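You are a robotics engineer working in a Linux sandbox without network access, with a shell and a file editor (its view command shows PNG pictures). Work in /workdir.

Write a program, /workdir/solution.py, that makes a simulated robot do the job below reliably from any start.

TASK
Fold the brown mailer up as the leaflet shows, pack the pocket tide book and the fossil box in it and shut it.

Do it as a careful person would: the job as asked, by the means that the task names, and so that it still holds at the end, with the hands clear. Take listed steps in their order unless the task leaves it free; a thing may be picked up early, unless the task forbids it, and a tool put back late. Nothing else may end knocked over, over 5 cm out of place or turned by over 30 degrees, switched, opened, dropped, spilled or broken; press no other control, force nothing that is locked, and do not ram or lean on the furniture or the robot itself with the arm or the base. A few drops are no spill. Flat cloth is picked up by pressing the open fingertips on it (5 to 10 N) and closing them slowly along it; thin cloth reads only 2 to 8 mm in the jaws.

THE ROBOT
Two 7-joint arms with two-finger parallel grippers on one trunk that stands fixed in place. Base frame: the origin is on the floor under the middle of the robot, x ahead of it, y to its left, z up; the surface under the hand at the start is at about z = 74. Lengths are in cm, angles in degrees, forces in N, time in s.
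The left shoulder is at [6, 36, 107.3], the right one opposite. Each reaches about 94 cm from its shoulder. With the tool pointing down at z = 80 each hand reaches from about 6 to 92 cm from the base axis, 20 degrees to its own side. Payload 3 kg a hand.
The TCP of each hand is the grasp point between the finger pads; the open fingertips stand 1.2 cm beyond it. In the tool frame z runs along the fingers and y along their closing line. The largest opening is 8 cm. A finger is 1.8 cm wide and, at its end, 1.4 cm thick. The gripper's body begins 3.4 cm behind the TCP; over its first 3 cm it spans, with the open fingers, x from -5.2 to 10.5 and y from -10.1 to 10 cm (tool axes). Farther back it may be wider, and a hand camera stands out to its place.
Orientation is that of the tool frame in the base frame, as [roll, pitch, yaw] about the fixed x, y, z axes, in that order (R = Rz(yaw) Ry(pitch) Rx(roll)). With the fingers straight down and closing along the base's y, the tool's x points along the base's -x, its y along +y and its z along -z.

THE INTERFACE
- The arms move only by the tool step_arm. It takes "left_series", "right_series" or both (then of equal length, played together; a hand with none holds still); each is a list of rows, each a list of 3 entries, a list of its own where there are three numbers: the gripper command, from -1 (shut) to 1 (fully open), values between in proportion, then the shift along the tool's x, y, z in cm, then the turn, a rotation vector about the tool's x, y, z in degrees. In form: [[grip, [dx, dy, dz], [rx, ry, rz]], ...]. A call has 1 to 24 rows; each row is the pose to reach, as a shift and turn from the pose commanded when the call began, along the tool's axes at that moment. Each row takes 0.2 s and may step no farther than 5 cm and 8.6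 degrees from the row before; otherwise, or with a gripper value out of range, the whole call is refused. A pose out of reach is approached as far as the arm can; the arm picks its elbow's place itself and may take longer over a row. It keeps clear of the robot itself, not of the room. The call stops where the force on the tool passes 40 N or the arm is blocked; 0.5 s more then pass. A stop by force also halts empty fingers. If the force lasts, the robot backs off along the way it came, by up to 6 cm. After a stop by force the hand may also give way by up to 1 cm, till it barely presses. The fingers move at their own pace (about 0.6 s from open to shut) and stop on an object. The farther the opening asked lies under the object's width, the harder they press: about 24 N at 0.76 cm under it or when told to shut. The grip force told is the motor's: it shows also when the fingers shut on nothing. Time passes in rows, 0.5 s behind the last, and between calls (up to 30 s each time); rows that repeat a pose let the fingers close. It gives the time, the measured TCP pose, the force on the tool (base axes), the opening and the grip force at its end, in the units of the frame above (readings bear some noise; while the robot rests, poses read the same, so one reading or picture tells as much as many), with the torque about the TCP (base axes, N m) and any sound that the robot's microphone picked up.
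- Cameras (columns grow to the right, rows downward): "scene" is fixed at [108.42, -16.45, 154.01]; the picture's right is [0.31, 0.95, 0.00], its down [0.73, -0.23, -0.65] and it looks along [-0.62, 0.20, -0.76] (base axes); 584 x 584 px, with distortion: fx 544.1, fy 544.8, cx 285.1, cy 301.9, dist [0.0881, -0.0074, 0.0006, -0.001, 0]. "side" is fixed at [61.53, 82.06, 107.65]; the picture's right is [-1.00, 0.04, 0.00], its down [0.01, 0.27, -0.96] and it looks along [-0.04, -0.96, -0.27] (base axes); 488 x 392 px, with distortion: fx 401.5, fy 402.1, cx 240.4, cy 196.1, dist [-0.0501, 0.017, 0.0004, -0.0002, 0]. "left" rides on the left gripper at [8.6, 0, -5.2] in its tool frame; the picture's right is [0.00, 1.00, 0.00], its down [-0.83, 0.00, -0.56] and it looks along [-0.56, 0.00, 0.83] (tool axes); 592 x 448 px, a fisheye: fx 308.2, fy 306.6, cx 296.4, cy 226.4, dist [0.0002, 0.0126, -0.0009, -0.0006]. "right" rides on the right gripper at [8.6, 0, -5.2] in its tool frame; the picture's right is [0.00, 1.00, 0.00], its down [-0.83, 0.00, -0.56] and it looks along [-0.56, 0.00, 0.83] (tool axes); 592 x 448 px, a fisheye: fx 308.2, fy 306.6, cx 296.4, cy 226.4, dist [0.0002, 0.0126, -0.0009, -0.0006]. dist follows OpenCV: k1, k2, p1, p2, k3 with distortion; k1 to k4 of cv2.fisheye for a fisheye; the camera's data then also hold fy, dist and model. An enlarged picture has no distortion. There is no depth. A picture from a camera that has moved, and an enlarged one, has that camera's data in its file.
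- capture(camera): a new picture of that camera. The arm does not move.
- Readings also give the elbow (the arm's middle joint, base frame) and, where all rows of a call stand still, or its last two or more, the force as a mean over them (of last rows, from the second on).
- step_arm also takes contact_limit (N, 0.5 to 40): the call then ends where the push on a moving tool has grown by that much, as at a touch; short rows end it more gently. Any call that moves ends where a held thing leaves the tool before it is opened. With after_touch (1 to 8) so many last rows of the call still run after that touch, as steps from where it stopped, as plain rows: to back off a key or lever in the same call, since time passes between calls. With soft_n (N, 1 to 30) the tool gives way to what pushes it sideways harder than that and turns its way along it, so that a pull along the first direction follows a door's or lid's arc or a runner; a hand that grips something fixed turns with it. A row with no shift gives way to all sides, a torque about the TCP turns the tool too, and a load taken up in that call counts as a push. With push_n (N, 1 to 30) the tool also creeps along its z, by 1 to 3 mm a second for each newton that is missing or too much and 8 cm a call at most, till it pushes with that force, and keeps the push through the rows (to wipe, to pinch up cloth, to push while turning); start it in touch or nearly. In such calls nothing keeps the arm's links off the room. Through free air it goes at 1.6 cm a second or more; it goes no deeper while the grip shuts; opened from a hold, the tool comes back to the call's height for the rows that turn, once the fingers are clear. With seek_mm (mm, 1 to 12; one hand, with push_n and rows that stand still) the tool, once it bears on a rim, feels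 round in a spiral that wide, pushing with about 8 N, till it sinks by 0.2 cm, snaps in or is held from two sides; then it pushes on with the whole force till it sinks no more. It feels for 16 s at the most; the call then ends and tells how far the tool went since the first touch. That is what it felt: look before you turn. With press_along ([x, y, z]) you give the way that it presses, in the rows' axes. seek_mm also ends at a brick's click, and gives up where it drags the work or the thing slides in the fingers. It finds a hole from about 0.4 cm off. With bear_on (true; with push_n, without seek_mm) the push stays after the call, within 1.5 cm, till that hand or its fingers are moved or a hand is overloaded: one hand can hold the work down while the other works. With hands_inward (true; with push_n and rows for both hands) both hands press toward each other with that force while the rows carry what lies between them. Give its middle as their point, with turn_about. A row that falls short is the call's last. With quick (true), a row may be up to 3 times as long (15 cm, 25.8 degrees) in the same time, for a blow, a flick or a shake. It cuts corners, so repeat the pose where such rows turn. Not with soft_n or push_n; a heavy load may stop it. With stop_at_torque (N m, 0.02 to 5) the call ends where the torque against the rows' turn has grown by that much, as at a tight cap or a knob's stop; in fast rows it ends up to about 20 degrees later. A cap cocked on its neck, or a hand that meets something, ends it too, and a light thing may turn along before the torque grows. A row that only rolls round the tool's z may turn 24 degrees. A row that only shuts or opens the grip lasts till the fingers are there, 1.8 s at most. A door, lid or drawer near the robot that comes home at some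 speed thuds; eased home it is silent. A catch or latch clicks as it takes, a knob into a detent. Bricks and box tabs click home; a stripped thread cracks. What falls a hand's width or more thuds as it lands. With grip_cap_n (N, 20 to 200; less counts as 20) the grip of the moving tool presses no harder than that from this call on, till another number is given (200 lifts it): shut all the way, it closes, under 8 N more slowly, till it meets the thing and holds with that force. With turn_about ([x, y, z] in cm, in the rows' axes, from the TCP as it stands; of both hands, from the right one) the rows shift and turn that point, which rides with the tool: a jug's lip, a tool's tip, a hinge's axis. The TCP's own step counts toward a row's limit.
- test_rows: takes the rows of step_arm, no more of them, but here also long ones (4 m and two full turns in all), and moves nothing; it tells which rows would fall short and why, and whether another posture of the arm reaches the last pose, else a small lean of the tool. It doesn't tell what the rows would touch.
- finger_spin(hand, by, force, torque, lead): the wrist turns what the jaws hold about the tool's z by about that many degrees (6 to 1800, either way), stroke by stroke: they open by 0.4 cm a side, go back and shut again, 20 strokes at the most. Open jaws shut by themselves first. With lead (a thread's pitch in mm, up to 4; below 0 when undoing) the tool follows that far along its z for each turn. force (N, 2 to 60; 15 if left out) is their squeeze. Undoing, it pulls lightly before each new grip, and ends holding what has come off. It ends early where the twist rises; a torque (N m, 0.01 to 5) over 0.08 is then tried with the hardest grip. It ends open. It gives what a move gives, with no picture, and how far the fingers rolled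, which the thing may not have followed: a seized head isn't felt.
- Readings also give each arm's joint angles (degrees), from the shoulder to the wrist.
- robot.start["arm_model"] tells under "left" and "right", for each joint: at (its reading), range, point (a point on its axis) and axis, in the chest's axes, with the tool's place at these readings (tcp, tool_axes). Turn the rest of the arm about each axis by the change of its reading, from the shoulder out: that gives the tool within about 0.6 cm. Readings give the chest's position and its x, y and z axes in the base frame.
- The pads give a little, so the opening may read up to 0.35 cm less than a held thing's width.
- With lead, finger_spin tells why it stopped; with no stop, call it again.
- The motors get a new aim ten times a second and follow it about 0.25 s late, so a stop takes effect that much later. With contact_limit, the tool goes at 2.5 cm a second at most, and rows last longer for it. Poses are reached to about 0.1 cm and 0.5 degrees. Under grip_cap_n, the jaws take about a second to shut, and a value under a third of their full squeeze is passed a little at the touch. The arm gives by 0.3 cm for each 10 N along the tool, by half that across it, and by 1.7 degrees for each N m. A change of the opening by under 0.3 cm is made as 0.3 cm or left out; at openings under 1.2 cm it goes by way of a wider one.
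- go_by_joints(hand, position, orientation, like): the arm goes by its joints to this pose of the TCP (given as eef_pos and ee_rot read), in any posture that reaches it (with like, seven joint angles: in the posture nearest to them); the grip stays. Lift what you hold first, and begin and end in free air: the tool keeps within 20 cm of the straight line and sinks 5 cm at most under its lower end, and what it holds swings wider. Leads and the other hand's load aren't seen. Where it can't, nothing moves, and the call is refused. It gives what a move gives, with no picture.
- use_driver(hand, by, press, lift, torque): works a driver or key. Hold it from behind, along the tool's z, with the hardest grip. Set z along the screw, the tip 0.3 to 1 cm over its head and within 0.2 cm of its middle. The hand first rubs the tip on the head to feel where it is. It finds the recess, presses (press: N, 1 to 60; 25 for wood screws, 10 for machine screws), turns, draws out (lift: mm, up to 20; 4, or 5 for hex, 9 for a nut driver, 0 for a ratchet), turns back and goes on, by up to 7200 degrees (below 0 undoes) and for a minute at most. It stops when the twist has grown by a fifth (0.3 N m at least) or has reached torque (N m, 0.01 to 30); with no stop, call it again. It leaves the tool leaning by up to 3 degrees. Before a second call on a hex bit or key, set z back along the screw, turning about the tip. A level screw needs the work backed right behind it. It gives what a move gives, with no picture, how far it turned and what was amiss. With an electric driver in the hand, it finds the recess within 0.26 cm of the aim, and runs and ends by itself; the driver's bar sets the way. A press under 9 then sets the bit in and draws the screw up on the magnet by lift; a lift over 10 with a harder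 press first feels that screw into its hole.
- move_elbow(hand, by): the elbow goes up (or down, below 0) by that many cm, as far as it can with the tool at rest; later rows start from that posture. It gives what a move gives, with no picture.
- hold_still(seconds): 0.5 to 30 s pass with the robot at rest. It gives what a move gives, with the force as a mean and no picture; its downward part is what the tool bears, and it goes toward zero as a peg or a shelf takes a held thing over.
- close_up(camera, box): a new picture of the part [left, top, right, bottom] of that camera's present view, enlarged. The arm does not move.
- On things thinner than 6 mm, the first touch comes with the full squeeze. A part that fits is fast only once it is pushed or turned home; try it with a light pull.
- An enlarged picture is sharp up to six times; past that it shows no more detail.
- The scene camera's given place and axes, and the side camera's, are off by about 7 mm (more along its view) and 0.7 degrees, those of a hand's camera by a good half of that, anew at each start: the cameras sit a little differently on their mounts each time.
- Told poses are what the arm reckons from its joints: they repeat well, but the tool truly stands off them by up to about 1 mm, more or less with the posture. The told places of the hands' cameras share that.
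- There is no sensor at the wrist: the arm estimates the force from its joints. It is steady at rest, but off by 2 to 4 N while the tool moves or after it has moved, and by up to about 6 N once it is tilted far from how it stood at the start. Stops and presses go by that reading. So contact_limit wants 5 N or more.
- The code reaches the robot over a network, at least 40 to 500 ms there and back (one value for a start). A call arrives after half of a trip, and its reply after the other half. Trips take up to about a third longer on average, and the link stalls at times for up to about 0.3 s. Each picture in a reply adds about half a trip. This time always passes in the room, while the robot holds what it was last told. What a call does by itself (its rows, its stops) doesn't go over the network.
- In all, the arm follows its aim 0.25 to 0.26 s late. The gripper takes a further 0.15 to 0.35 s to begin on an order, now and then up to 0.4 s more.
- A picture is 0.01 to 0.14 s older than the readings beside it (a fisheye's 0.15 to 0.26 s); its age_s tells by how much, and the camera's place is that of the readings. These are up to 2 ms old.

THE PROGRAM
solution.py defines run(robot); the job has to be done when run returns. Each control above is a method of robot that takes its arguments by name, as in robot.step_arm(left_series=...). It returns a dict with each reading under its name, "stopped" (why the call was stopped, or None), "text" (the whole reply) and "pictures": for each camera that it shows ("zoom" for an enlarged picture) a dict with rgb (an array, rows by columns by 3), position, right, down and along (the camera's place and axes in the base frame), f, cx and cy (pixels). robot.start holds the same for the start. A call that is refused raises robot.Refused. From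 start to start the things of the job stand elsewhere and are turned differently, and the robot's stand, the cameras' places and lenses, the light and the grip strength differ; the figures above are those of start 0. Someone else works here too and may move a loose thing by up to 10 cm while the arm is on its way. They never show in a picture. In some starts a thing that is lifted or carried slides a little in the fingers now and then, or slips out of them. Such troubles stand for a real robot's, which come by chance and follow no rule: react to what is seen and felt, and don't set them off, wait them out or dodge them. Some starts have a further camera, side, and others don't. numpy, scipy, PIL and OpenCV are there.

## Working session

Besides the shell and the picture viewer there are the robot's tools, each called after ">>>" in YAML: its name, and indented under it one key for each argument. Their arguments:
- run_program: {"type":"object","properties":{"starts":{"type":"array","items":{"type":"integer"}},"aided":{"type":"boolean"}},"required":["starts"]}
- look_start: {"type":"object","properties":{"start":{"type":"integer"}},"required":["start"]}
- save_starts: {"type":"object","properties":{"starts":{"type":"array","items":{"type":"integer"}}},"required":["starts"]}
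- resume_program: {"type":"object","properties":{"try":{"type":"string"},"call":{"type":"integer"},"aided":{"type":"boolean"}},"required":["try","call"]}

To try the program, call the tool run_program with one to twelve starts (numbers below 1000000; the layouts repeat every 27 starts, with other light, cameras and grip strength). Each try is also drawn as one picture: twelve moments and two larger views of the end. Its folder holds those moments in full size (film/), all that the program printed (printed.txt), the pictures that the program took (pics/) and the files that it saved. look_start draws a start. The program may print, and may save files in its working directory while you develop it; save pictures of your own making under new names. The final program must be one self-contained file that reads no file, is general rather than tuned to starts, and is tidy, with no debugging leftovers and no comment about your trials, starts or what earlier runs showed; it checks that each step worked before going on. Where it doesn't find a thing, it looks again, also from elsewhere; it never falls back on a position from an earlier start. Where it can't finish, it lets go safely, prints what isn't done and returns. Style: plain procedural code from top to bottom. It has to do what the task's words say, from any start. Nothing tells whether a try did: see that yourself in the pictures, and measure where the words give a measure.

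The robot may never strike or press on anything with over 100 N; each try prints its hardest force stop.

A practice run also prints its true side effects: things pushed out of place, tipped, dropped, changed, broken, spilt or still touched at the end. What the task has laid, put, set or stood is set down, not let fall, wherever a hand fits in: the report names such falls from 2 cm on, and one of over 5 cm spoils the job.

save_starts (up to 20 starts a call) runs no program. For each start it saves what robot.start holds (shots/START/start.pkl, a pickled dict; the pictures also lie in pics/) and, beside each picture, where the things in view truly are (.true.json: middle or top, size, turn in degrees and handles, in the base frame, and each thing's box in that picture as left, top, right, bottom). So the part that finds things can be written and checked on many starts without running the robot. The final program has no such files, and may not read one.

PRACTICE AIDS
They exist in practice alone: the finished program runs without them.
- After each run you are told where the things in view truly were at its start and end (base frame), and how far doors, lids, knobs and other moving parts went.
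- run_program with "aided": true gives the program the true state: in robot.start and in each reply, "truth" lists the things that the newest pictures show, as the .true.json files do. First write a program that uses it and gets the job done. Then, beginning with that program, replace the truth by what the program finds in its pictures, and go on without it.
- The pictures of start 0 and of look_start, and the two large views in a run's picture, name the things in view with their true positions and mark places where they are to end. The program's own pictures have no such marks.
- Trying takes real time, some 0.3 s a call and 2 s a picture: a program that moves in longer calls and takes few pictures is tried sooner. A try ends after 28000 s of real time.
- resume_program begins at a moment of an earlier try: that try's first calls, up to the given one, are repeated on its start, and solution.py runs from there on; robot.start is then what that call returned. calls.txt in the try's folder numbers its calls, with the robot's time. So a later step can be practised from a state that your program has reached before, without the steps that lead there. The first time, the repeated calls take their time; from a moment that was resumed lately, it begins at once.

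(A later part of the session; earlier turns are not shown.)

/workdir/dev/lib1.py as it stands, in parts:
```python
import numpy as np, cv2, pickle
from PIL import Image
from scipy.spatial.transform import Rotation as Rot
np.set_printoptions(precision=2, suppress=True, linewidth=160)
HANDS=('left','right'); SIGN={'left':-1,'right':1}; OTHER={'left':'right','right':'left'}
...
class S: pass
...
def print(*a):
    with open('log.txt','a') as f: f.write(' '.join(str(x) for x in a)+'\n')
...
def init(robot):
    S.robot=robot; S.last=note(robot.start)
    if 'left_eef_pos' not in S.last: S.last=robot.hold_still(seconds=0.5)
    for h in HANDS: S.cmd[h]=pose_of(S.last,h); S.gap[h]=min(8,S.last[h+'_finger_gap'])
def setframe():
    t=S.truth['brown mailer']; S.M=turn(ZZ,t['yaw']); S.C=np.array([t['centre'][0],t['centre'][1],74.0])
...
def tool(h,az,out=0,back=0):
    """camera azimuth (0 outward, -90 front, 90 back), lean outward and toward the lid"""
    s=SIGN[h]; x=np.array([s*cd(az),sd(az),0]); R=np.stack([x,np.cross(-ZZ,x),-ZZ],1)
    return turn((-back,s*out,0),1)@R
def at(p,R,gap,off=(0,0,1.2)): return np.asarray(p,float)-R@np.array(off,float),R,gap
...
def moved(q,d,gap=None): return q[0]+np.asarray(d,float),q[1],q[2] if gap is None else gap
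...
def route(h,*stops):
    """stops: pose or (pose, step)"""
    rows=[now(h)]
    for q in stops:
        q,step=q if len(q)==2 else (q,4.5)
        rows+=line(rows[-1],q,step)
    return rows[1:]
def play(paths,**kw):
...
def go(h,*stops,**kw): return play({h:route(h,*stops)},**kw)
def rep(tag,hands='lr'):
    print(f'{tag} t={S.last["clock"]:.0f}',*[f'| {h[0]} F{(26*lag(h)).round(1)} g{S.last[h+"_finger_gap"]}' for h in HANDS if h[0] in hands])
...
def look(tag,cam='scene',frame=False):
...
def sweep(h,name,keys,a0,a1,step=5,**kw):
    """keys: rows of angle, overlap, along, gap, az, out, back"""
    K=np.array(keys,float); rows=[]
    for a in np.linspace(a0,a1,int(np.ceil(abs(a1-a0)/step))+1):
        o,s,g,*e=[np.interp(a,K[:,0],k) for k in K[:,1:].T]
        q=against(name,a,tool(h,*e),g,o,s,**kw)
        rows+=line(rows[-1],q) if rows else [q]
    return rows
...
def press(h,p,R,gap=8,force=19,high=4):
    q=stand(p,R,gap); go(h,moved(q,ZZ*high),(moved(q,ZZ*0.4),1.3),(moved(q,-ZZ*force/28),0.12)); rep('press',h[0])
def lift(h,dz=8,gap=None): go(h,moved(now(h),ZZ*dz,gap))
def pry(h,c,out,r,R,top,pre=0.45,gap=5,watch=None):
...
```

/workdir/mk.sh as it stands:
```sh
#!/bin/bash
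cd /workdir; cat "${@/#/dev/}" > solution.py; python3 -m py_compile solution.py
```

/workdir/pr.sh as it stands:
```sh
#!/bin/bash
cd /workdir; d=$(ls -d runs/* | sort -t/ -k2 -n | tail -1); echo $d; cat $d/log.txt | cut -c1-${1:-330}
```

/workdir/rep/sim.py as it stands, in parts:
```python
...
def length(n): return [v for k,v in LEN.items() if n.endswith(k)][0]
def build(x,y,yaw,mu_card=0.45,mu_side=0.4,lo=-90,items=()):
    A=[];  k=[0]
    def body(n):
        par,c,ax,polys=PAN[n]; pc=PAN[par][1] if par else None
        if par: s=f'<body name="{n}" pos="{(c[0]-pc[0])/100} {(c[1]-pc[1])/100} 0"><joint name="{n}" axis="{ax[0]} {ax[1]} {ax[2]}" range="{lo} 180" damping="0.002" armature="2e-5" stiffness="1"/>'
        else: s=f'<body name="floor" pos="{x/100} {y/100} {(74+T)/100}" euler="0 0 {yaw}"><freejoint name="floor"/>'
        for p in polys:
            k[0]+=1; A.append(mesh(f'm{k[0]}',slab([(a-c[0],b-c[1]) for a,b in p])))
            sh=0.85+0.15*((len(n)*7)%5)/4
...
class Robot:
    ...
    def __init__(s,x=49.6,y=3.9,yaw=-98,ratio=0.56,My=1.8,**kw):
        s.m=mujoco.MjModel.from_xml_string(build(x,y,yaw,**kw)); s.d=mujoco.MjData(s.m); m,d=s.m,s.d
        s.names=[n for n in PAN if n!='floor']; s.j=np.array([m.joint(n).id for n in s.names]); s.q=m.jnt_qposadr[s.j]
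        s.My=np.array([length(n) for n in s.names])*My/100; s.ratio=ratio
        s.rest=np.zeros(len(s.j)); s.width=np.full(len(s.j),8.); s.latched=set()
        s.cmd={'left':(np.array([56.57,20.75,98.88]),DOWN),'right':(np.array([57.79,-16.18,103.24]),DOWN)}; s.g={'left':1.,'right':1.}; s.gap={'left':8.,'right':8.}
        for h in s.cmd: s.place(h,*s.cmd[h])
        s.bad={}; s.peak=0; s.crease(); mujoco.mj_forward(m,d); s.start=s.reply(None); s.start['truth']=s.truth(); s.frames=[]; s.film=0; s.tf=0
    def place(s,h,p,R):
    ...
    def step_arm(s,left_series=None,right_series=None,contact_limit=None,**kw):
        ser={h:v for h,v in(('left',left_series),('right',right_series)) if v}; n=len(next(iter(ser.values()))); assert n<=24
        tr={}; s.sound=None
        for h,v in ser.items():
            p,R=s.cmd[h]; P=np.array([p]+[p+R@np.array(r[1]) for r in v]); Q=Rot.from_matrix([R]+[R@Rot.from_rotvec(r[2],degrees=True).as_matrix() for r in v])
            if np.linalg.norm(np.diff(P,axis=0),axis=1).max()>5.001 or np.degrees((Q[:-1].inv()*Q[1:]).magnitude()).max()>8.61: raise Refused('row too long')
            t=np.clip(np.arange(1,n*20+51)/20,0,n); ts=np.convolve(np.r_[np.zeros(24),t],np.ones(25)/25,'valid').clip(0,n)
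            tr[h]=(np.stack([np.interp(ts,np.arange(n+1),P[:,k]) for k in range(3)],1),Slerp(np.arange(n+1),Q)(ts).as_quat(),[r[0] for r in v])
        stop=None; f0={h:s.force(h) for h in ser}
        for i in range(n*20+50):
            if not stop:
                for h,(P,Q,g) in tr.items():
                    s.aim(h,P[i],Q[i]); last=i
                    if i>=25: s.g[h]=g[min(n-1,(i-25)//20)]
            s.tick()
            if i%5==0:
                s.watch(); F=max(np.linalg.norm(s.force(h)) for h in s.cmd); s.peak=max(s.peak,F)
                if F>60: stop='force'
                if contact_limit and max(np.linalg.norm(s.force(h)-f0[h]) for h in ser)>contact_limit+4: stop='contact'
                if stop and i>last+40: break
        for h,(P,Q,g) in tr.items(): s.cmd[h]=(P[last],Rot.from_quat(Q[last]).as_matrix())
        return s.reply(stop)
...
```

View /workdir/runs/023_start0/film.png

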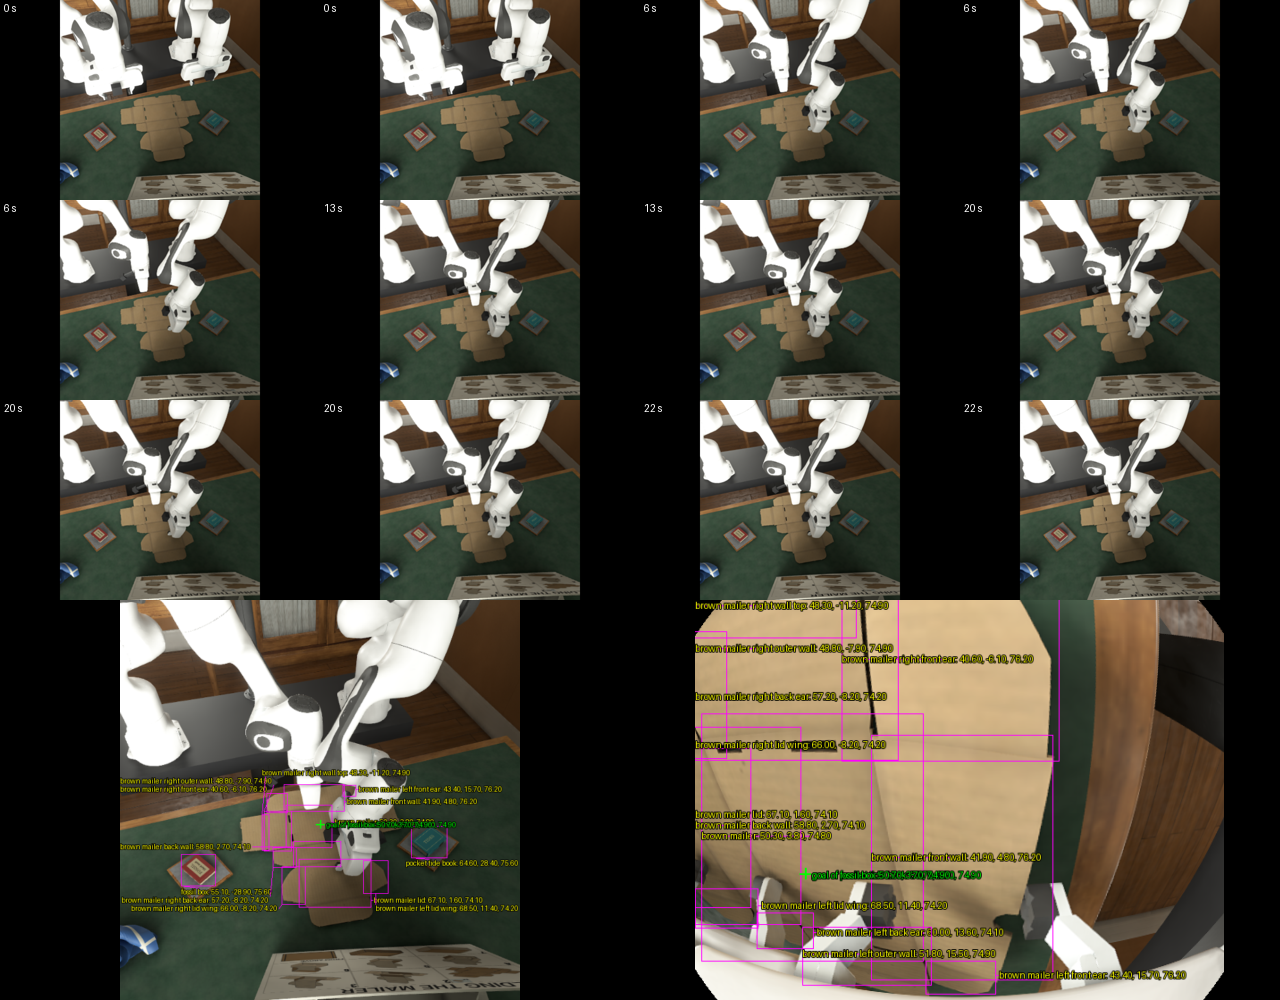

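```bash
cd /workdir && cat > dev/e16.py <<'E'
def run(robot):
    init(robot); setframe(); D=[]; rng=np.random.default_rng(0); Z=12
    for hh,uv,e in [('left',(-2.5,9.7),(0,22,0)),('right',(2.5,9.7),(0,22,0)),('left',(-6,0),(0,25,0)),('right',(6,0),(0,25,0)),('left',(-6,-5),(0,45,0)),('right',(6,-5),(0,45,0)),('left',(-6,-3),(-90,20,0)),('right',(6,-3),(-90,20,0))]:
        w=OTHER[hh]
        play({hh:route(hh,at((SIGN[hh]*18,0,Z+3),tool(hh,0),8)),w:route(w,at((SIGN[w]*24,0,Z+3),tool(w,0),8))})
        go(hh,at((*uv,Z),tool(hh,*e),8))
        for v in(-9,-3,3,20):
          for ew in [(0,0,0),(0,20,0),(-90,0,0),(-90,10,-20)]:
            a=at((SIGN[w]*22,v,Z+2),tool(w,*ew),8); poses=[moved(a,(-SIGN[w]*d,0,0)) for d in (0,12,26)]
            p0,R0=S.cmd[w]
            rows=[[1.,(R0.T@(S.C+S.M@p-p0)).tolist(),Rot.from_matrix(R0.T@S.M@R).as_rotvec(degrees=True).tolist()] for p,R,g in poses]
            r=robot.test_rows(**{w+'_series':rows})
            D.append(dict(hh=hh,uv=uv,e=e,v=v,ew=ew,poses=[(S.C+S.M@p,S.M@R) for p,R,g in poses],text=r['text'],last={k:x for k,x in S.last.items() if k not in('pictures','truth')}))
    pickle.dump(D,open('D.pkl','wb'))
E
./mk.sh lib1.py e16.py
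```

```text
(no output)
```

>>> run_program:
  starts: [0]
  aided: true

```text
start 0: the program ran to its end; ended at 74 s after 144 calls; force stops 0; side effects: none; picture: runs/024_start0/film.png
truly, at the start (base frame, cm): brown mailer middle [49.6, 3.9, 74.1], turned -98.0 degrees; pocket tide book middle [64.6, 28.4, 75.6], turned 113.0 degrees; brown mailer inside top [50.0, 3.8, 74.3], turned -98.0 degrees; fossil box middle [55.1, -28.9, 75.6], turned -147.0 degrees; brown mailer left inner wall middle [52.2, 22.0, 74.1], turned to 0.0 degrees (shut 90.0, open 0.0); brown mailer left wall top middle [51.7, 18.8, 74.1], turned to 0.0 degrees (shut 90.0, open 0.0); brown mailer left outer wall middle [51.3, 15.5, 74.1], turned to -0.0 degrees (shut 90.0, open 0.0); brown mailer left back ear middle [59.5, 13.5, 74.1], turned to 0.0 degrees (shut 90.0, open 0.0); loan board middle [64.6, 28.4, 74.4], turned 29.0 degrees; brown mailer left front ear middle [42.8, 15.9, 74.1], turned to -0.0 degrees (shut 90.0, open 0.0); brown mailer left lid wing middle [67.9, 11.1, 74.1], turned to 0.0 degrees (shut 90.0, open 0.0); brown mailer right back ear middle [56.4, -8.2, 74.1], turned to 0.0 degrees (shut 90.0, open 0.0); brown mailer back wall middle [58.1, 2.6, 74.1], turned to -0.0 degrees (shut 90.0, open 0.0); brown mailer right lid wing middle [65.1, -8.4, 74.1], turned to 0.0 degrees (shut 90.0, open 0.0); brown mailer right inner wall middle [46.9, -14.3, 74.1], turned to 0.0 degrees (shut 90.0, open 0.0); brown mailer right wall top middle [47.4, -11.1, 74.1], turned to 0.0 degrees (shut 90.0, open 0.0)
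truly, at the end (base frame, cm): brown mailer middle [49.6, 3.9, 74.1], turned -98.0 degrees; pocket tide book middle [64.6, 28.4, 75.6], turned 113.0 degrees; brown mailer inside top [50.0, 3.8, 74.3], turned -98.0 degrees; fossil box middle [55.1, -28.9, 75.6], turned -147.0 degrees; brown mailer right outer wall middle [47.9, -7.8, 74.1], turned to -0.0 degrees (shut 90.0, open 0.0); brown mailer right front ear middle [39.6, -5.8, 74.1], turned to -0.0 degrees (shut 90.0, open 0.0); brown mailer front wall middle [41.1, 5.1, 74.1], turned to 0.0 degrees (shut 90.0, open 0.0); brown mailer right wall top middle [47.4, -11.1, 74.1], turned to 0.0 degrees (shut 90.0, open 0.0); brown mailer left inner wall middle [52.2, 22.0, 74.1], turned to 0.0 degrees (shut 90.0, open 0.0); brown mailer right inner wall middle [46.9, -14.3, 74.1], turned to 0.0 degrees (shut 90.0, open 0.0); brown mailer right back ear middle [56.4, -8.2, 74.1], turned to 0.0 degrees (shut 90.0, open 0.0); brown mailer left wall top middle [51.7, 18.8, 74.1], turned to 0.0 degrees (shut 90.0, open 0.0); brown mailer back wall middle [58.1, 2.6, 74.1], turned to -0.0 degrees (shut 90.0, open 0.0); loan board middle [64.6, 28.4, 74.4], turned 29.0 degrees; brown mailer left outer wall middle [51.3, 15.5, 74.1], turned to -0.0 degrees (shut 90.0, open 0.0); brown mailer left front ear middle [42.8, 15.9, 74.1], turned to -0.0 degrees (shut 90.0, open 0.0)
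truly, parts that move: brown mailer left inner wall turns from 90 (shut) to 0 (open) degrees: 0 at the start, 0 to 0 on the way, 0 at the end; brown mailer left wall top turns from 90 (shut) to 0 (open) degrees: 0 at the start, 0 to 0 on the way, 0 at the end; brown mailer left outer wall turns from 90 (shut) to 0 (open) degrees: -0 at the start, -0 to -0 on the way, -0 at the end; brown mailer left back ear turns from 90 (shut) to 0 (open) degrees: 0 at the start, 0 to 0 on the way, 0 at the end; brown mailer left front ear turns from 90 (shut) to 0 (open) degrees: -0 at the start, -0 to -0 on the way, -0 at the end; brown mailer left lid wing turns from 90 (shut) to 0 (open) degrees: 0 at the start, 0 to 0 on the way, 0 at the end; brown mailer right back ear turns from 90 (shut) to 0 (open) degrees: 0 at the start, 0 to 0 on the way, 0 at the end; brown mailer back wall turns from 90 (shut) to 0 (open) degrees: -0 at the start, -0 to -0 on the way, -0 at the end
```

```bash
cd /workdir && ./pr.sh; python3 - <<'E'
import pickle,glob,re
D=pickle.load(open(sorted(glob.glob('runs/*/D.pkl'))[-1],'rb'))
for d in D[:3]: print(d['text'][:600])
for d in D[::16]: print(d['hh'],d['uv'],d['e'],d['last']['left_joint angles'],d['last']['right_joint angles'])
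E
```

```text
runs/024_start0
right hand would fall short: row 3 (row 3: the arm would meet the other arm; short by 4.5 cm and 0.0 degrees; no clear posture reaches the last pose from here; it does with the tool turned by [-2.0, -15.0, 0.0] degrees about the base axes)
every row is in reach
right hand would fall short: row 3 (row 3: the arm would meet the other arm; short by 4.5 cm and 0.0 degrees; no clear posture reaches the last pose from here; it does with the tool turned by [15.0, -2.0, 0.0] degrees about the base axes)
left (-2.5, 9.7) (0, 22, 0) [7.0, 27.5, 20.5, 117.0, 21.8, 32.7, -91.4] [16.4, -1.8, 5.5, 149.9, 0.3, 31.8, -60.4]
right (2.5, 9.7) (0, 22, 0) [2.4, 4.4, 7.6, 141.7, -0.9, 34.1, -87.2] [14.1, 28.2, 19.1, 117.7, 21.1, 23.2, -70.3]
left (-6, 0) (0, 25, 0) [2.7, 14.2, 24.4, 137.2, 40.3, 27.9, -107.5] [12.6, -1.8, 9.3, 149.8, 0.6, 31.9, -60.5]
right (6, 0) (0, 25, 0) [1.4, 4.5, 8.7, 141.7, -1.4, 34.0, -86.9] [8.6, 17.2, 29.9, 137.0, 41.9, 13.7, -85.6]
left (-6, -5) (0, 45, 0) [-2.1, 10.9, 24.3, 143.5, 73.4, 40.8, -140.8] [9.2, -1.8, 12.7, 149.8, 0.7, 32.2, -60.8]
right (6, -5) (0, 45, 0) [0.0, 4.4, 10.0, 141.9, -1.3, 33.7, -86.9] [4.8, 14.5, 34.6, 139.9, 103.8, 23.0, -143.7]
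left (-6, -3) (-90, 20, 0) [11.2, 9.8, 18.5, 142.5, 38.0, 25.4, -12.7] [1.5, -1.8, 20.4, 149.7, 1.2, 32.2, -60.9]
right (6, -3) (-90, 20, 0) [-0.2, 4.4, 10.3, 141.7, -1.7, 34.0, -86.4] [14.5, 14.1, 26.5, 140.7, 32.5, 13.6, 16.9]cat: runs/024_start0/log.txt: No such file or directory
```

```bash
cd /workdir && cat > rep/arms.py <<'E'
import numpy as np, pickle
from scipy.spatial.transform import Rotation as Rot
ST=pickle.load(open('/workdir/shots/0/start.pkl','rb')); AM=ST['arm_model']; CP=np.array(ST['chest position'])
def rv(a,t):
    K=np.array([[0,-a[2],a[1]],[a[2],0,-a[0]],[-a[1],a[0],0]]); return np.eye(3)+np.sin(t)*K+(1-np.cos(t))*K@K
class Arm:
    def __init__(s,h):
        m=AM[h]; s.q0=np.radians(m['at']); s.P=np.array(m['point'])+CP; s.A=np.array(m['axis']); s.A/=np.linalg.norm(s.A,axis=1)[:,None]
        s.tcp=np.array(m['tcp'])+CP; s.R=Rot.from_matrix(np.array(m['tool_axes']).T).as_matrix(); s.lim=np.radians(m['range']); s.q=s.q0.copy()
    def fk(s,q):
        R=np.eye(3); t=np.zeros(3); F=[]
        for i in range(7):
            Q=rv(s.A[i],q[i]-s.q0[i]); t=t+R@(s.P[i]-Q@s.P[i]); R=R@Q; F.append((R,t))
        return F
    def ik(s,p,Rt,n=12,pull=0.0):
        q=s.q.copy()
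        for k in range(n):
            F=s.fk(q); R,t=F[-1]; x=R@s.tcp+t; e=np.r_[(p-x)/100,0.3*Rot.from_matrix(Rt@(R@s.R).T).as_rotvec()]
            if k and np.abs(e).max()<2e-4: break
            J=np.array([np.r_[np.cross(R@s.A[i],x-R@s.P[i]-t)/100,0.3*R@s.A[i]] for i,(R,t) in enumerate(F)]).T
            Ji=J.T@np.linalg.inv(J@J.T+1e-4*np.eye(6)); d=Ji@e+(pull*(np.eye(7)-Ji@J)@(s.q0-q) if k==0 else 0)
            q=np.clip(q+d*min(1,0.3/np.abs(d).max().clip(1e-9)),s.lim[:,0],s.lim[:,1])
        s.q=q; return np.linalg.norm(e[:3])*100,np.degrees(np.linalg.norm(e[3:])/0.3)
    def balls(s,q=None):
        F=s.fk(s.q if q is None else q); W=s.P[4]; a5,a6=s.A[4],s.A[5]; T=lambda *p: s.tcp+s.R@np.array(p,float)
        C=[('l4',3,s.P[3]-5*s.A[3],s.P[3]+5*s.A[3],6),('l5',4,W-21*a5,W-33*a5,5.5),('plate',4,W-5*a6-20*a5,W-9*a6,4),('l6',5,W-4*a6,W+1*a6,4.5),('l67',5,T(0,0,-15),T(0,0,-25),4.5),
           ('l7',6,T(0,0,-13),T(0,0,-14),4.4),('hand',6,T(0,-7.5,-7),T(0,7.5,-7),3.2),('block',6,T(-3,0,-8.5),T(-3,0,-11),2.4),('cam',6,T(4,0,-5.5),T(8.6,0,-5.5),2)]
        B=[];N=[]
        for n,i,a,b,r in C:
            for u in np.linspace(0,1,int(np.linalg.norm(b-a)/2)+2): B.append(np.r_[F[i][0]@(a+(b-a)*u)+F[i][1],r]); N.append(n)
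        return np.array(B),np.array(N)
def clearance(L,R,skip=('hand','block','cam')):
    (A,a),(B,b)=L.balls(),R.balls(); D=np.linalg.norm(A[:,None,:3]-B[None,:,:3],axis=2)-A[:,None,3]-B[None,:,3]
    D[np.isin(a,skip)[:,None]&np.isin(b,skip)[None]]=99
    i,j=np.unravel_index(D.argmin(),D.shape); return D[i,j],a[i],b[j]
E
cat > tmp/fit.py <<'E'
import sys,re,glob; sys.path.insert(0,'rep')
from arms import *
D=pickle.load(open(sorted(glob.glob('runs/*/D.pkl'))[-1],'rb')); A={h:Arm(h) for h in('left','right')}; out={}
for d in D:
    w='left' if d['hh']=='right' else 'right'
    for h in A: A[h].q=np.radians(d['last'][h+'_joint angles'])
    m=re.search(r'row (\d): the arm would meet the other arm; short by ([\d.]+) cm',d['text'])
    if m and m.group(1)!='3' : print('early',d['text'][:150]); continue
    P=d['poses']; short=float(m.group(2)) if m else 0
    if not m and 'every' not in d['text']: continue
    R0=Rot.from_euler('xyz',d['last'][w+'_ee_rot'],degrees=True); p0=np.array(d['last'][w+'_eef_pos']); r=(R0.inv()*Rot.from_matrix(P[0][1])).as_rotvec()
    for u in np.linspace(0,1,10): A[w].ik(p0+(P[0][0]-p0)*u,(R0*Rot.from_rotvec(r*u)).as_matrix(),pull=0.05)
    for u in np.linspace(0,1-short/26,10): A[w].ik(P[0][0]+(P[2][0]-P[0][0])*u,P[0][1],pull=0.05)
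    c,a,b=clearance(A['left'],A['right']); out.setdefault((bool(m),str(a),str(b)),[]).append(round(c,1))
    if m: print(d['hh'][0],d['uv'],d['e'][:2],'v',d['v'],d['ew'],'u=%.1f'%(-4+short),end=' | ')
print()
for k in sorted(out): print(k,*sorted(out[k]))
E
python3 tmp/fit.py
```

```text
l (-2.5, 9.7) (0, 22) v -9 (0, 0, 0) u=0.5 | l (-2.5, 9.7) (0, 22) v -9 (-90, 0, 0) u=0.5 | l (-2.5, 9.7) (0, 22) v -3 (0, 0, 0) u=6.1 | l (-2.5, 9.7) (0, 22) v -3 (0, 20, 0) u=-1.1 | l (-2.5, 9.7) (0, 22) v -3 (-90, 0, 0) u=6.1 | l (-2.5, 9.7) (0, 22) v 3 (0, 0, 0) u=6.9 | l (-2.5, 9.7) (0, 22) v 3 (0, 20, 0) u=-0.2 | l (-2.5, 9.7) (0, 22) v 3 (-90, 0, 0) u=6.9 | l (-2.5, 9.7) (0, 22) v 3 (-90, 10, -20) u=1.8 | l (-2.5, 9.7) (0, 22) v 20 (0, 0, 0) u=1.7 | r (2.5, 9.7) (0, 22) v -9 (0, 0, 0) u=0.1 | r (2.5, 9.7) (0, 22) v -9 (-90, 0, 0) u=0.1 | r (2.5, 9.7) (0, 22) v -3 (0, 0, 0) u=3.6 | r (2.5, 9.7) (0, 22) v -3 (0, 20, 0) u=-3.0 | r (2.5, 9.7) (0, 22) v -3 (-90, 0, 0) u=3.6 | r (2.5, 9.7) (0, 22) v 3 (0, 0, 0) u=3.0 | r (2.5, 9.7) (0, 22) v 3 (0, 20, 0) u=-2.8 | r (2.5, 9.7) (0, 22) v 3 (-90, 0, 0) u=3.0 | r (2.5, 9.7) (0, 22) v 3 (-90, 10, -20) u=0.1 | r (2.5, 9.7) (0, 22) v 20 (0, 0, 0) u=-2.8 | r (2.5, 9.7) (0, 22) v 20 (-90, 0, 0) u=-1.8 | r (2.5, 9.7) (0, 22) v 20 (-90, 10, -20) u=-3.0 | l (-6, 0) (0, 25) v -9 (0, 0, 0) u=3.6 | l (-6, 0) (0, 25) v -9 (0, 20, 0) u=-3.6 | l (-6, 0) (0, 25) v -9 (-90, 0, 0) u=3.6 | l (-6, 0) (0, 25) v -3 (0, 0, 0) u=3.9 | l (-6, 0) (0, 25) v -3 (0, 20, 0) u=-3.6 | l (-6, 0) (0, 25) v -3 (-90, 0, 0) u=3.9 | l (-6, 0) (0, 25) v -3 (-90, 10, -20) u=-0.6 | l (-6, 0) (0, 25) v 3 (0, 0, 0) u=-0.5 | l (-6, 0) (0, 25) v 3 (-90, 0, 0) u=-0.5 | l (-6, 0) (0, 25) v 3 (-90, 10, -20) u=0.1 | r (6, 0) (0, 25) v -9 (0, 0, 0) u=1.7 | r (6, 0) (0, 25) v -9 (-90, 0,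 0) u=1.7 | r (6, 0) (0, 25) v -3 (0, 0, 0) u=-0.5 | r (6, 0) (0, 25) v -3 (-90, 0, 0) u=-0.5 | r (6, 0) (0, 25) v -3 (-90, 10, -20) u=-1.8 | r (6, 0) (0, 25) v 3 (0, 0, 0) u=-2.8 | r (6, 0) (0, 25) v 3 (-90, 0, 0) u=-1.7 | r (6, 0) (0, 25) v 3 (-90, 10, -20) u=-2.8 | l (-6, -5) (0, 45) v -3 (0, 0, 0) u=-3.1 | l (-6, -5) (0, 45) v -3 (-90, 0, 0) u=-3.1 | r (6, -5) (0, 45) v -3 (0, 0, 0) u=-2.8 | r (6, -5) (0, 45) v -3 (-90, 0, 0) u=-2.8 | l (-6, -3) (-90, 20) v -9 (0, 0, 0) u=5.8 | l (-6, -3) (-90, 20) v -9 (0, 20, 0) u=-1.5 | l (-6, -3) (-90, 20) v -9 (-90, 0, 0) u=5.8 | l (-6, -3) (-90, 20) v -9 (-90, 10, -20) u=-0.1 | l (-6, -3) (-90, 20) v -3 (0, 0, 0) u=3.0 | l (-6, -3) (-90, 20) v -3 (-90, 0, 0) u=3.0 | l (-6, -3) (-90, 20) v -3 (-90, 10, -20) u=1.8 | l (-6, -3) (-90, 20) v 3 (0, 0, 0) u=-1.8 | l (-6, -3) (-90, 20) v 3 (-90, 0, 0) u=-1.8 | l (-6, -3) (-90, 20) v 3 (-90, 10, -20) u=0.4 | r (6, -3) (-90, 20) v -9 (0, 0, 0) u=1.4 | r (6, -3) (-90, 20) v -9 (-90, 0, 0) u=1.4 | r (6, -3) (-90, 20) v -9 (-90, 10, -20) u=-2.3 | r (6, -3) (-90, 20) v -3 (0, 0, 0) u=-2.8 | r (6, -3) (-90, 20) v -3 (-90, 0, 0) u=-2.1 | r (6, -3) (-90, 20) v -3 (-90, 10, -20) u=-3.0 | r (6, -3) (-90, 20) v 3 (-90, 0, 0) u=-3.3 | r (6, -3) (-90, 20) v 3 (-90, 10, -20) u=-3.0 | 
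(False, 'hand', 'l6') 3.3 3.9
(False, 'hand', 'l7') -1.4 1.7
(False, 'l5', 'cam') -5.1 5.2
(False, 'l5', 'hand') 3.9 6.8
(False, 'l6', 'block') 7.6
(False, 'l7', 'hand') -1.6 -1.5 1.6
(False, 'plate', 'block') -4.9 -3.3 -2.8 -1.0 2.0 2.1 2.1
(False, 'plate', 'cam') -5.1 1.7 3.9 5.2 6.6 8.0
(False, 'plate', 'hand') -5.7 -5.7 -5.4 -5.3 -5.0 -4.6 -4.5 -4.3 -4.3 -4.3 -3.9 -3.9 -3.7 -2.8 -2.7 -2.2 -0.4 0.3 2.4 2.8 3.0 4.2 4.3 6.7 7.4 8.1 8.2 8.3 12.7
(False, 'plate', 'l6') 10.9 11.1
(False, 'plate', 'l67') -1.0 -0.4 2.9 3.0 3.3 4.3 4.5 8.5
(False, 'plate', 'l7') -5.6
(True, 'hand', 'l7') -3.7 -3.3 -3.3 0.1 2.1 2.6
(True, 'l5', 'hand') -2.3 -2.3 -1.8 -0.7 -0.7 1.0 1.1
(True, 'plate', 'block') -3.8 -3.8 -3.1 -1.2 -0.5 -0.5 -0.1 0.2 0.2
(True, 'plate', 'cam') -4.9
(True, 'plate', 'hand') -6.8 -6.4 -6.2 -6.2 -6.1 -6.0 -6.0 -6.0 -5.4 -5.3 -4.6 -4.5 -4.5 -4.4 -4.2 -4.2 -4.0 -4.0 -3.8 -3.8 -3.8 -3.7 -3.2 -3.0 -2.4 -2.2 -1.7 -1.6 -0.3 -0.3 0.4
(True, 'plate', 'l67') -4.5 -4.2 0.6 0.6 0.6 2.0 2.0
(True, 'plate', 'l7') -5.1
```

```bash
cd /workdir && cat > tmp/fit.py <<'E'
import sys,re,glob; sys.path.insert(0,'rep')
from arms import *
D=pickle.load(open(sorted(glob.glob('runs/*/D.pkl'))[-1],'rb')); A={h:Arm(h) for h in('left','right')}; out={}; SK=[]
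def skel(a):
    F=a.fk(a.q); T=lambda z: F[6][0]@(a.tcp+a.R@[0,0,z])+F[6][1]
    return dict(E=F[3][0]@a.P[3]+F[3][1],W=F[4][0]@a.P[4]+F[4][1],J=T(-20.7),F=T(-10),T=T(0))
for d in D:
    w='left' if d['hh']=='right' else 'right'
    for h in A: A[h].q=np.radians(d['last'][h+'_joint angles'])
    m=re.search(r'row (\d): the arm would meet the other arm; short by ([\d.]+) cm',d['text'])
    P=d['poses']; short=float(m.group(2)) if m else 0
    if not m and 'every' not in d['text']: continue
    R0=Rot.from_euler('xyz',d['last'][w+'_ee_rot'],degrees=True); p0=np.array(d['last'][w+'_eef_pos']); r=(R0.inv()*Rot.from_matrix(P[0][1])).as_rotvec()
    for u in np.linspace(0,1,10): A[w].ik(p0+(P[0][0]-p0)*u,(R0*Rot.from_rotvec(r*u)).as_matrix(),pull=0.05)
    for u in np.linspace(0,1-short/26,10): A[w].ik(P[0][0]+(P[2][0]-P[0][0])*u,P[0][1],pull=0.05)
    SK.append((bool(m),skel(A['left']),skel(A['right'])))
def pts(s,path): return np.concatenate([np.linspace(s[a],s[b],25) for a,b in zip(path,path[1:])])
for path in('EWJF','EWF','EWT','EWJT','EW','EJF','EF','EWJ'):
    v=np.array([np.linalg.norm(pts(l,path)[:,None]-pts(r,path)[None],axis=2).min() for m,l,r in SK]); k=np.array([s[0] for s in SK])
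    print(path,np.percentile(v[k],[0,10,25,50,75,90,100]).round(1),np.percentile(v[~k],[0,5,10,25]).round(1))
E
python3 tmp/fit.py
```

```text
EWJF [ 7.5  9.7 11.2 13.1 15.1 16.6 17.1] [ 8.1 10.1 11.4 12.7]
EWF [ 7.5  9.7 11.1 13.  15.  16.3 17.7] [ 8.  10.1 11.1 12.4]
EWT [ 4.1  5.1  6.9  8.8 11.9 14.1 17.7] [3.3 4.2 4.5 5.6]
EWJT [ 4.1  5.1  7.   9.2 12.3 14.1 17.1] [3.3 4.2 4.6 5.8]
EW [16.9 19.4 20.5 22.6 24.2 25.1 26.5] [16.7 19.3 19.9 21.1]
EJF [ 7.5  9.7 11.2 13.1 15.3 17.  20.1] [ 8.1 10.1 11.4 12.7]
EF [ 7.5  9.7 11.  13.1 15.1 16.5 18.4] [ 8.1 10.1 11.1 12.5]
EWJ [11.2 13.4 15.5 16.4 17.7 18.1 18.7] [10.8 13.  14.4 17.3]
```

```bash
cd /workdir && python3 - <<'E'
s=open('tmp/fit.py').read()
s=s.replace("SK.append((bool(m),skel(A['left']),skel(A['right'])))","SK.append((bool(m),A['left'].balls(),A['right'].balls()))")
s=s[:s.index('def pts')]+'''
for skip in [('hand','block','cam'),('hand','block','cam','l7')]:
  out={}
  for m,(Aa,a),(B,b) in SK:
    Dm=np.linalg.norm(Aa[:,None,:3]-B[None,:,:3],axis=2)-Aa[:,None,3]-B[None,:,3]; Dm[np.isin(a,skip)[:,None]|np.isin(b,skip)[None]]=99
    i,j=np.unravel_index(Dm.argmin(),Dm.shape); out.setdefault((m,str(a[i]),str(b[j])),[]).append(round(Dm[i,j],1))
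  for k in sorted(out): print(k,*sorted(out[k])[:30])
  print()
'''
open('tmp/fit2.py','w').write(s)
E
python3 tmp/fit2.py
```

```text
(False, 'l6', 'l67') 7.0 8.2
(False, 'l67', 'l6') 6.2 6.3 7.1
(False, 'l7', 'l6') 6.0 10.2
(False, 'plate', 'l6') -2.5 1.2 2.4 2.7 3.9 6.5 6.5 7.9 9.2 9.6 9.8 10.2 10.9 11.1 12.1 12.7 12.7 13.1 13.2 14.8 15.2
(False, 'plate', 'l67') -1.0 -0.6 -0.4 1.5 1.5 2.9 3.0 3.0 3.1 3.3 4.3 4.5 7.9 8.5
(False, 'plate', 'l7') -5.6 -3.6 -2.9 -2.9 -2.6 -1.7 -0.5 0.4 0.4 0.5 0.5 0.6 0.9 1.0 1.0 1.8 2.1 2.8 3.7 3.8 4.3 4.7 6.4
(True, 'l5', 'l7') 5.8 5.8 6.3 6.3
(True, 'l67', 'l6') 7.2 7.2
(True, 'l7', 'l7') 1.7 2.7 3.2 6.3 6.7 6.9
(True, 'plate', 'l6') 3.5
(True, 'plate', 'l67') -4.5 -4.2 -0.3 -0.3 -0.2 -0.1 0.2 0.4 0.4 0.5 0.5 0.6 0.6 0.6 0.6 0.6 0.6 2.0 2.0
(True, 'plate', 'l7') -5.8 -5.1 -4.4 -3.4 -3.4 -3.0 -2.8 -2.4 -2.4 -2.0 -1.8 -1.5 -1.5 -1.4 -1.4 -1.0 -0.5 -0.5 -0.1 0.3 0.3 0.4 0.5 0.5 0.6 0.9 0.9 3.8 3.8 3.9

(False, 'l6', 'l67') 7.0 8.2
(False, 'l67', 'l6') 6.1 6.2 6.3 7.1 10.5
(False, 'plate', 'l6') -2.5 0.7 1.2 2.4 2.7 3.1 3.9 4.7 6.5 6.5 7.9 9.2 9.6 9.8 10.2 10.9 11.1 12.1 12.7 12.7 13.1 13.2 14.8 15.2
(False, 'plate', 'l67') -5.2 -2.7 -2.4 -1.8 -1.5 -1.0 -0.8 -0.6 -0.4 0.7 0.8 0.8 1.1 1.5 1.5 1.7 2.2 2.2 2.4 2.5 2.9 3.0 3.0 3.1 3.3 3.8 4.1 4.3 4.5 5.0
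(True, 'l5', 'l67') 7.2
(True, 'l67', 'l6') 7.0 7.0 7.2 7.2 7.2
(True, 'l67', 'l67') 2.5 3.7 4.3
(True, 'plate', 'l6') 0.7 3.5 4.4 6.8 6.8 7.2
(True, 'plate', 'l67') -4.8 -4.5 -4.5 -4.2 -3.3 -2.3 -2.2 -2.0 -1.8 -1.8 -1.7 -1.6 -1.4 -1.2 -1.2 -1.2 -1.1 -0.7 -0.3 -0.3 -0.2 -0.1 0.1 0.2 0.4 0.4 0.5 0.5 0.6 0.6
```

```bash
cd /workdir && python3 - <<'E'
s=open('tmp/fit.py').read()
s=s.replace("SK.append((bool(m),skel(A['left']),skel(A['right'])))","SK.append((bool(m),fr(A['left']),fr(A['right'])))").replace("for d in D:","""def fr(a):
    F=a.fk(a.q); return np.array([F[4][0]@a.P[4]+F[4][1],F[4][0]@a.A[4],F[4][0]@a.A[5],F[6][0]@a.tcp+F[6][1],F[6][0]@a.R[:,2]])
for d in D:""")
s=s[:s.index('def pts')]+'''
from scipy.optimize import least_squares
K=np.array([s[0] for s in SK]); L=np.array([s[1] for s in SK]); R=np.array([s[2] for s in SK]); u=np.linspace(0,1,12)[None,:,None]
def balls(X,p):
    W,a5,a6,T,z=[X[:,i] for i in range(5)]
    C=[(W-33*a5,W-p[0]*a5-p[1]*a6,p[2]),(W-p[3]*a6,T-20.7*z,p[4]),(T-p[5]*z,T-p[6]*z,p[7]),(T-p[8]*z,T-p[8]*z,p[9])]
    return np.concatenate([a[:,None]*(1-u)+b[:,None]*u for a,b,r in C],1),np.repeat([c[2] for c in C],12)
def cl(p):
    (A,r),(B,_)=balls(L,p),balls(R,p); return (np.linalg.norm(A[:,:,None]-B[:,None],axis=3)-r[:,None]-r[None]).min((1,2))
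def res(p): c=cl(p); return np.r_[np.where(K,c,np.minimum(c,0)),0.03*(p-p0)]
rng=np.random.default_rng(0); best=[]
for t in range(14):
    p0=np.array([3,4,7,2,7,24,12,6,5,4.])+rng.normal(0,2,10); o=least_squares(res,p0,loss='soft_l1'); best.append((o.cost,o.x))
for c,x in sorted(best,key=lambda t:t[0])[:3]: print(round(c,1),x.round(1),np.percentile(cl(x)[K],[0,10,50,90,100]).round(1),np.sort(cl(x)[~K])[:5].round(1))
'''
open('tmp/fit2.py','w').write(s)
E
python3 tmp/fit2.py
```

```text
16.5 [ -1.7 -20.9  -1.9   7.9   5.   24.8   5.8   4.    3.6   1.5] [-3.7 -0.7  0.1  1.1  1.3] [-1.1 -1.  -0.6 -0.5 -0.5]
19.4 [ 0.6 -7.7  4.   7.1  3.8 20.3 20.3  6.7  9.7  1.9] [-3.5 -1.5  0.2  0.5  1.2] [-2.7 -1.7 -0.7 -0.6 -0.4]
19.5 [ 0.3 -7.9  3.7  7.   3.9 20.1 20.1  6.7  2.  -6.7] [-3.5 -1.5  0.2  0.5  1.3] [-2.8 -1.7 -0.7 -0.5 -0.4]
```

```bash
cd /workdir && python3 - <<'E'
s=open('rep/arms.py').read()
s+='''
U=np.linspace(0,1,12)[:,None]
def blobs(a):
    F=a.fk(a.q); W=F[4][0]@a.P[4]+F[4][1]; a5=F[4][0]@a.A[4]; a6=F[4][0]@a.A[5]; J=F[6][0]@(a.tcp-20.5*a.R[:,2])+F[6][1]; Fl=F[6][0]@(a.tcp-9.7*a.R[:,2])+F[6][1]
    C=[(W-33*a5,W-0.5*a5+7.8*a6,3.9),(W-7*a6,J,3.85),(J,J,6.7),(Fl,Fl,3.5)]
    return np.concatenate([p*(1-U)+q*U for p,q,r in C]),np.repeat([c[2] for c in C],12)
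def gapbetween(L,R):
    (A,r),(B,_)=blobs(L),blobs(R); return (np.linalg.norm(A[:,None]-B[None],axis=2)-r[:,None]-r[None]).min()
'''
open('rep/arms.py','w').write(s)
s=open('rep/sim.py').read()
s=s.replace("from PIL import Image\n","from PIL import Image\nimport arms\n")
s=s.replace("s.bad={}; s.peak=0;","s.arm={h:arms.Arm(h) for h in s.cmd}; s.bad={}; s.peak=0;")
s=s.replace("        stop=None; f0=","""        clear=99; err={}
        for i in range(n):
            for h,(P,Q,g) in tr.items():
                k=i*20+31 if i<n-1 else -1; e=s.arm[h].ik(P[k],Rot.from_quat(Q[k]).as_matrix(),pull=0.03)
                if e[0]>0.2 or e[1]>1: s.bad['reach '+h]=max(e[0],e[1])
            clear=min(clear,arms.gapbetween(s.arm['left'],s.arm['right']))
        if clear<2: s.bad['arms']=clear
        stop=None; f0=""")
s=s.replace("mu_side=0.4","mu_side=0.6")
open('rep/sim.py','w').write(s)
E
cat > dev/e15.py <<'E'
FRONT=[(20,0.7,-5.5,3,0,15,-20),(60,1.2,-5.5,3,0,18,-15),(90,1.3,-5.5,3,0,18,-5),(120,1.2,-5.5,3,0,18,0),(170,1.2,-5.5,3,0,18,0)]
def front_wall():
    h='left'; o='right'; w=lambda: look('w',h)
    go(h,at((-8,-11,10),tool(h,0,0,-3.5),5))
    press(o,(4.5,5.6,0.26),tool(o,0,24),force=22)
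    pry(h,(-3,-5.65),(0,-1),5.7,tool(h,0,0,-3.5),60,watch=w); w()
    a0=S.ang['front wall']
    if a0<15: return
    f=(int(np.sign(-tool(h,0)[1,1])),)
    sw=lambda a,b: sweep(h,'front wall',FRONT,a,b,sides=f)
    q=sw(a0,a0)[0]
    go(h,moved(q,(0,-1.5,2)),(moved(q,(0,-1.5,0)),1),(q,0.5))
    def seq(*s):
        for a,b in zip(s,s[1:]):
            play({h:sw(a,b)+sw(b,b)*2}); rep(f'a{b}',h[0]); w()
    seq(a0,60,100,40); lift(o,2); look('f',h,frame=True)
    press(o,(4.5,10.5,0.26),tool(o,0,24),force=22,high=2)
    seq(40,100,120,135,150,165,150,130,110,90,70)
    lift(h,6)
def run(robot):
    init(robot); setframe(); front_wall()
E
./mk.sh lib1.py e15.py && python3 rep/go.py draw=0
```

```text
press t=8 | r F[-0.1  0.1 20.4] g8.0
desk z=0.06 t=11 | l F[-0.   0.2  4.7] g4.99
edge [ -3.01 -11.28   0.09] t=14 | l F[-0.2 -7.2  0.4] g5.12
edge [ -3.06 -11.19   0.09] t=14 | l F[-1.3 -9.2  0.4] g5.16
pried bear=0.29 t=19 | l F[-0.8 -8.4  3.8] g5.14 | r F[ 0.1  2.2 20.4] g8.0
  [0 w] M[-0.05  0.14  0.13] y-98.6 t0 f=55
  [1 w] M[-0.05  0.14  0.13] y-98.6 t0 f=26
  !! HIT reach left 0.7
a60 t=25 | l F[-0.1 -5.6 -0.7] g3.09
  [2 w] M[-0.06  0.16  0.13] y-98.7 t0 f=55
a100 t=28 | l F[-0.9 -6.  -1. ] g3.1
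  [3 w] M[-0.1   0.21  0.13] y-99.0 t0 f=93
a40 t=31 | l F[ 0.  0. -0.] g3.0
  [4 w] M[-0.1   0.21  0.13] y-99.1 t0 f=47
  [5 f] M[-0.1   0.21  0.13] y-99.1 t0 f=47
press t=35 | r F[-0.1  0.  20.4] g8.0
a100 t=39 | l F[-1.  -6.1  1.3] g3.1
  [6 w] M[-0.01  0.03  0.3 ] y-99.2 t2 b=2 f=95
a120 t=40 | l F[-1.  -7.2  1.4] g3.12
  [7 w] M[-0.06  0.1   0.44] y-99.5 t3 b=3 f=115
a135 t=42 | l F[ -4.2 -12.6   4.3] g3.22
  [8 w] M[-0.19  0.57  0.23] y-101.3 t1 b=1 f=122 LfE=-3 RfE=-3
a150 t=44 | l F[ -4.4 -25.6  30.4] g3.45
  [9 w] M[-0.24  0.75  0.13] y-102.1 t0 f=130 LfE=-10 RfE=-10
  !! force
a165 t=45 | l F[0. 0. 0.] g3.18
  [10 w] M[-0.24  0.76  0.13] y-102.2 t0 f=153 LfE=-90 RfE=-90
a150 t=47 | l F[-1.9 -0.5 -2.9] g3.18
  [11 w] M[-0.24  0.76  0.13] y-102.2 t0 f=152 LfE=-90 RfE=-90
a130 t=49 | l F[ -1.4   6.9 -10.1] g3.04
  [12 w] M[-0.24  0.76  0.13] y-102.2 t0 f=125 LfE=-53 RfE=-53
a110 t=51 | l F[  1.8   8.  -14.3] g3.02
  [13 w] M[-0.24  0.76  0.13] y-102.2 t0 f=103 LfE=-46 RfE=-46
a90 t=53 | l F[  2.5   9.4 -16.7] g3.0
  [14 w] M[-0.24  0.75  0.13] y-102.2 t0 f=85 LfE=-46 RfE=-46
a70 t=54 | l F[  2.5   9.5 -17.3] g3.0
  [15 w] M[-0.24  0.75  0.13] y-102.2 t0 f=85 LfE=-46 RfE=-46

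sim 55s real 20s peak 60N
```

>>> run_program:
  starts: [0]
  aided: true

```text
start 0: the program ran to its end; ended at 24 s after 9 calls; force stops 0; side effects: mailer is still touched; mailer back is still touched; picture: runs/025_start0/film.png
truly, at the start (base frame, cm): brown mailer middle [49.6, 3.9, 74.1], turned -98.0 degrees; pocket tide book middle [64.6, 28.4, 75.6], turned 113.0 degrees; brown mailer inside top [50.0, 3.8, 74.3], turned -98.0 degrees; fossil box middle [55.1, -28.9, 75.6], turned -147.0 degrees; brown mailer left inner wall middle [52.2, 22.0, 74.1], turned to 0.0 degrees (shut 90.0, open 0.0); brown mailer left wall top middle [51.7, 18.8, 74.1], turned to 0.0 degrees (shut 90.0, open 0.0); brown mailer left outer wall middle [51.3, 15.5, 74.1], turned to -0.0 degrees (shut 90.0, open 0.0); brown mailer left back ear middle [59.5, 13.5, 74.1], turned to 0.0 degrees (shut 90.0, open 0.0); loan board middle [64.6, 28.4, 74.4], turned 29.0 degrees; brown mailer left front ear middle [42.8, 15.9, 74.1], turned to -0.0 degrees (shut 90.0, open 0.0); brown mailer left lid wing middle [67.9, 11.1, 74.1], turned to 0.0 degrees (shut 90.0, open 0.0); brown mailer right back ear middle [56.4, -8.2, 74.1], turned to 0.0 degrees (shut 90.0, open 0.0); brown mailer back wall middle [58.1, 2.6, 74.1], turned to -0.0 degrees (shut 90.0, open 0.0); brown mailer right lid wing middle [65.1, -8.4, 74.1], turned to 0.0 degrees (shut 90.0, open 0.0); brown mailer right inner wall middle [46.9, -14.3, 74.1], turned to 0.0 degrees (shut 90.0, open 0.0); brown mailer right wall top middle [47.4, -11.1, 74.1], turned to 0.0 degrees (shut 90.0, open 0.0)
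truly, at the end (base frame, cm): brown mailer middle [50.0, 3.9, 74.1], turned -99.0 degrees; pocket tide book middle [64.6, 28.4, 75.6], turned 113.0 degrees; brown mailer inside top [50.4, 3.8, 74.3], turned -99.0 degrees; fossil box middle [55.1, -28.9, 75.6], turned -147.0 degrees; brown mailer back wall middle [58.5, 2.5, 74.1], turned to -0.0 degrees (shut 90.0, open 0.0); brown mailer right back ear middle [56.6, -8.3, 74.2], turned to 0.1 degrees (shut 90.0, open 0.0); brown mailer front wall middle [41.5, 5.2, 74.2], turned to 0.0 degrees (shut 90.0, open 0.0); brown mailer right outer wall middle [48.1, -7.8, 74.2], turned to 0.0 degrees (shut 90.0, open 0.0); brown mailer left front ear middle [43.3, 16.0, 74.2], turned to 0.0 degrees (shut 90.0, open 0.0); brown mailer lid middle [66.8, 1.2, 74.2], turned to 0.0 degrees (shut 90.0, open 0.0); brown mailer right wall top middle [47.6, -11.0, 74.2], turned to -0.0 degrees (shut 90.0, open 0.0); brown mailer right lid wing middle [65.4, -8.6, 74.2], turned to 0.0 degrees (shut 90.0, open 0.0); brown mailer left outer wall middle [51.8, 15.5, 74.1], turned to -0.0 degrees (shut 90.0, open 0.0); brown mailer right inner wall middle [47.1, -14.2, 74.2], turned to -0.0 degrees (shut 90.0, open 0.0); brown mailer left back ear middle [60.1, 13.4, 74.2], turned to 0.0 degrees (shut 90.0, open 0.0); brown mailer right front ear middle [39.9, -5.7, 74.2], turned to 0.0 degrees (shut 90.0, open 0.0)
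truly, parts that move: brown mailer left inner wall turns from 90 (shut) to 0 (open) degrees: 0 at the start, 0 to 0 on the way, 0 at the end; brown mailer left wall top turns from 90 (shut) to 0 (open) degrees: 0 at the start, 0 to 0 on the way, 0 at the end; brown mailer left outer wall turns from 90 (shut) to 0 (open) degrees: -0 at the start, -0 to -0 on the way, -0 at the end; brown mailer left back ear turns from 90 (shut) to 0 (open) degrees: 0 at the start, 0 to 0 on the way, 0 at the end; brown mailer left front ear turns from 90 (shut) to 0 (open) degrees: -0 at the start, -0 to -0 on the way, 0 at the end; brown mailer left lid wing turns from 90 (shut) to 0 (open) degrees: 0 at the start, 0 to 0 on the way, 0 at the end; brown mailer right back ear turns from 90 (shut) to 0 (open) degrees: 0 at the start, 0 to 0.1 on the way, 0.1 at the end; brown mailer back wall turns from 90 (shut) to 0 (open) degrees: -0 at the start, -0 to -0 on the way, -0 at the end
```

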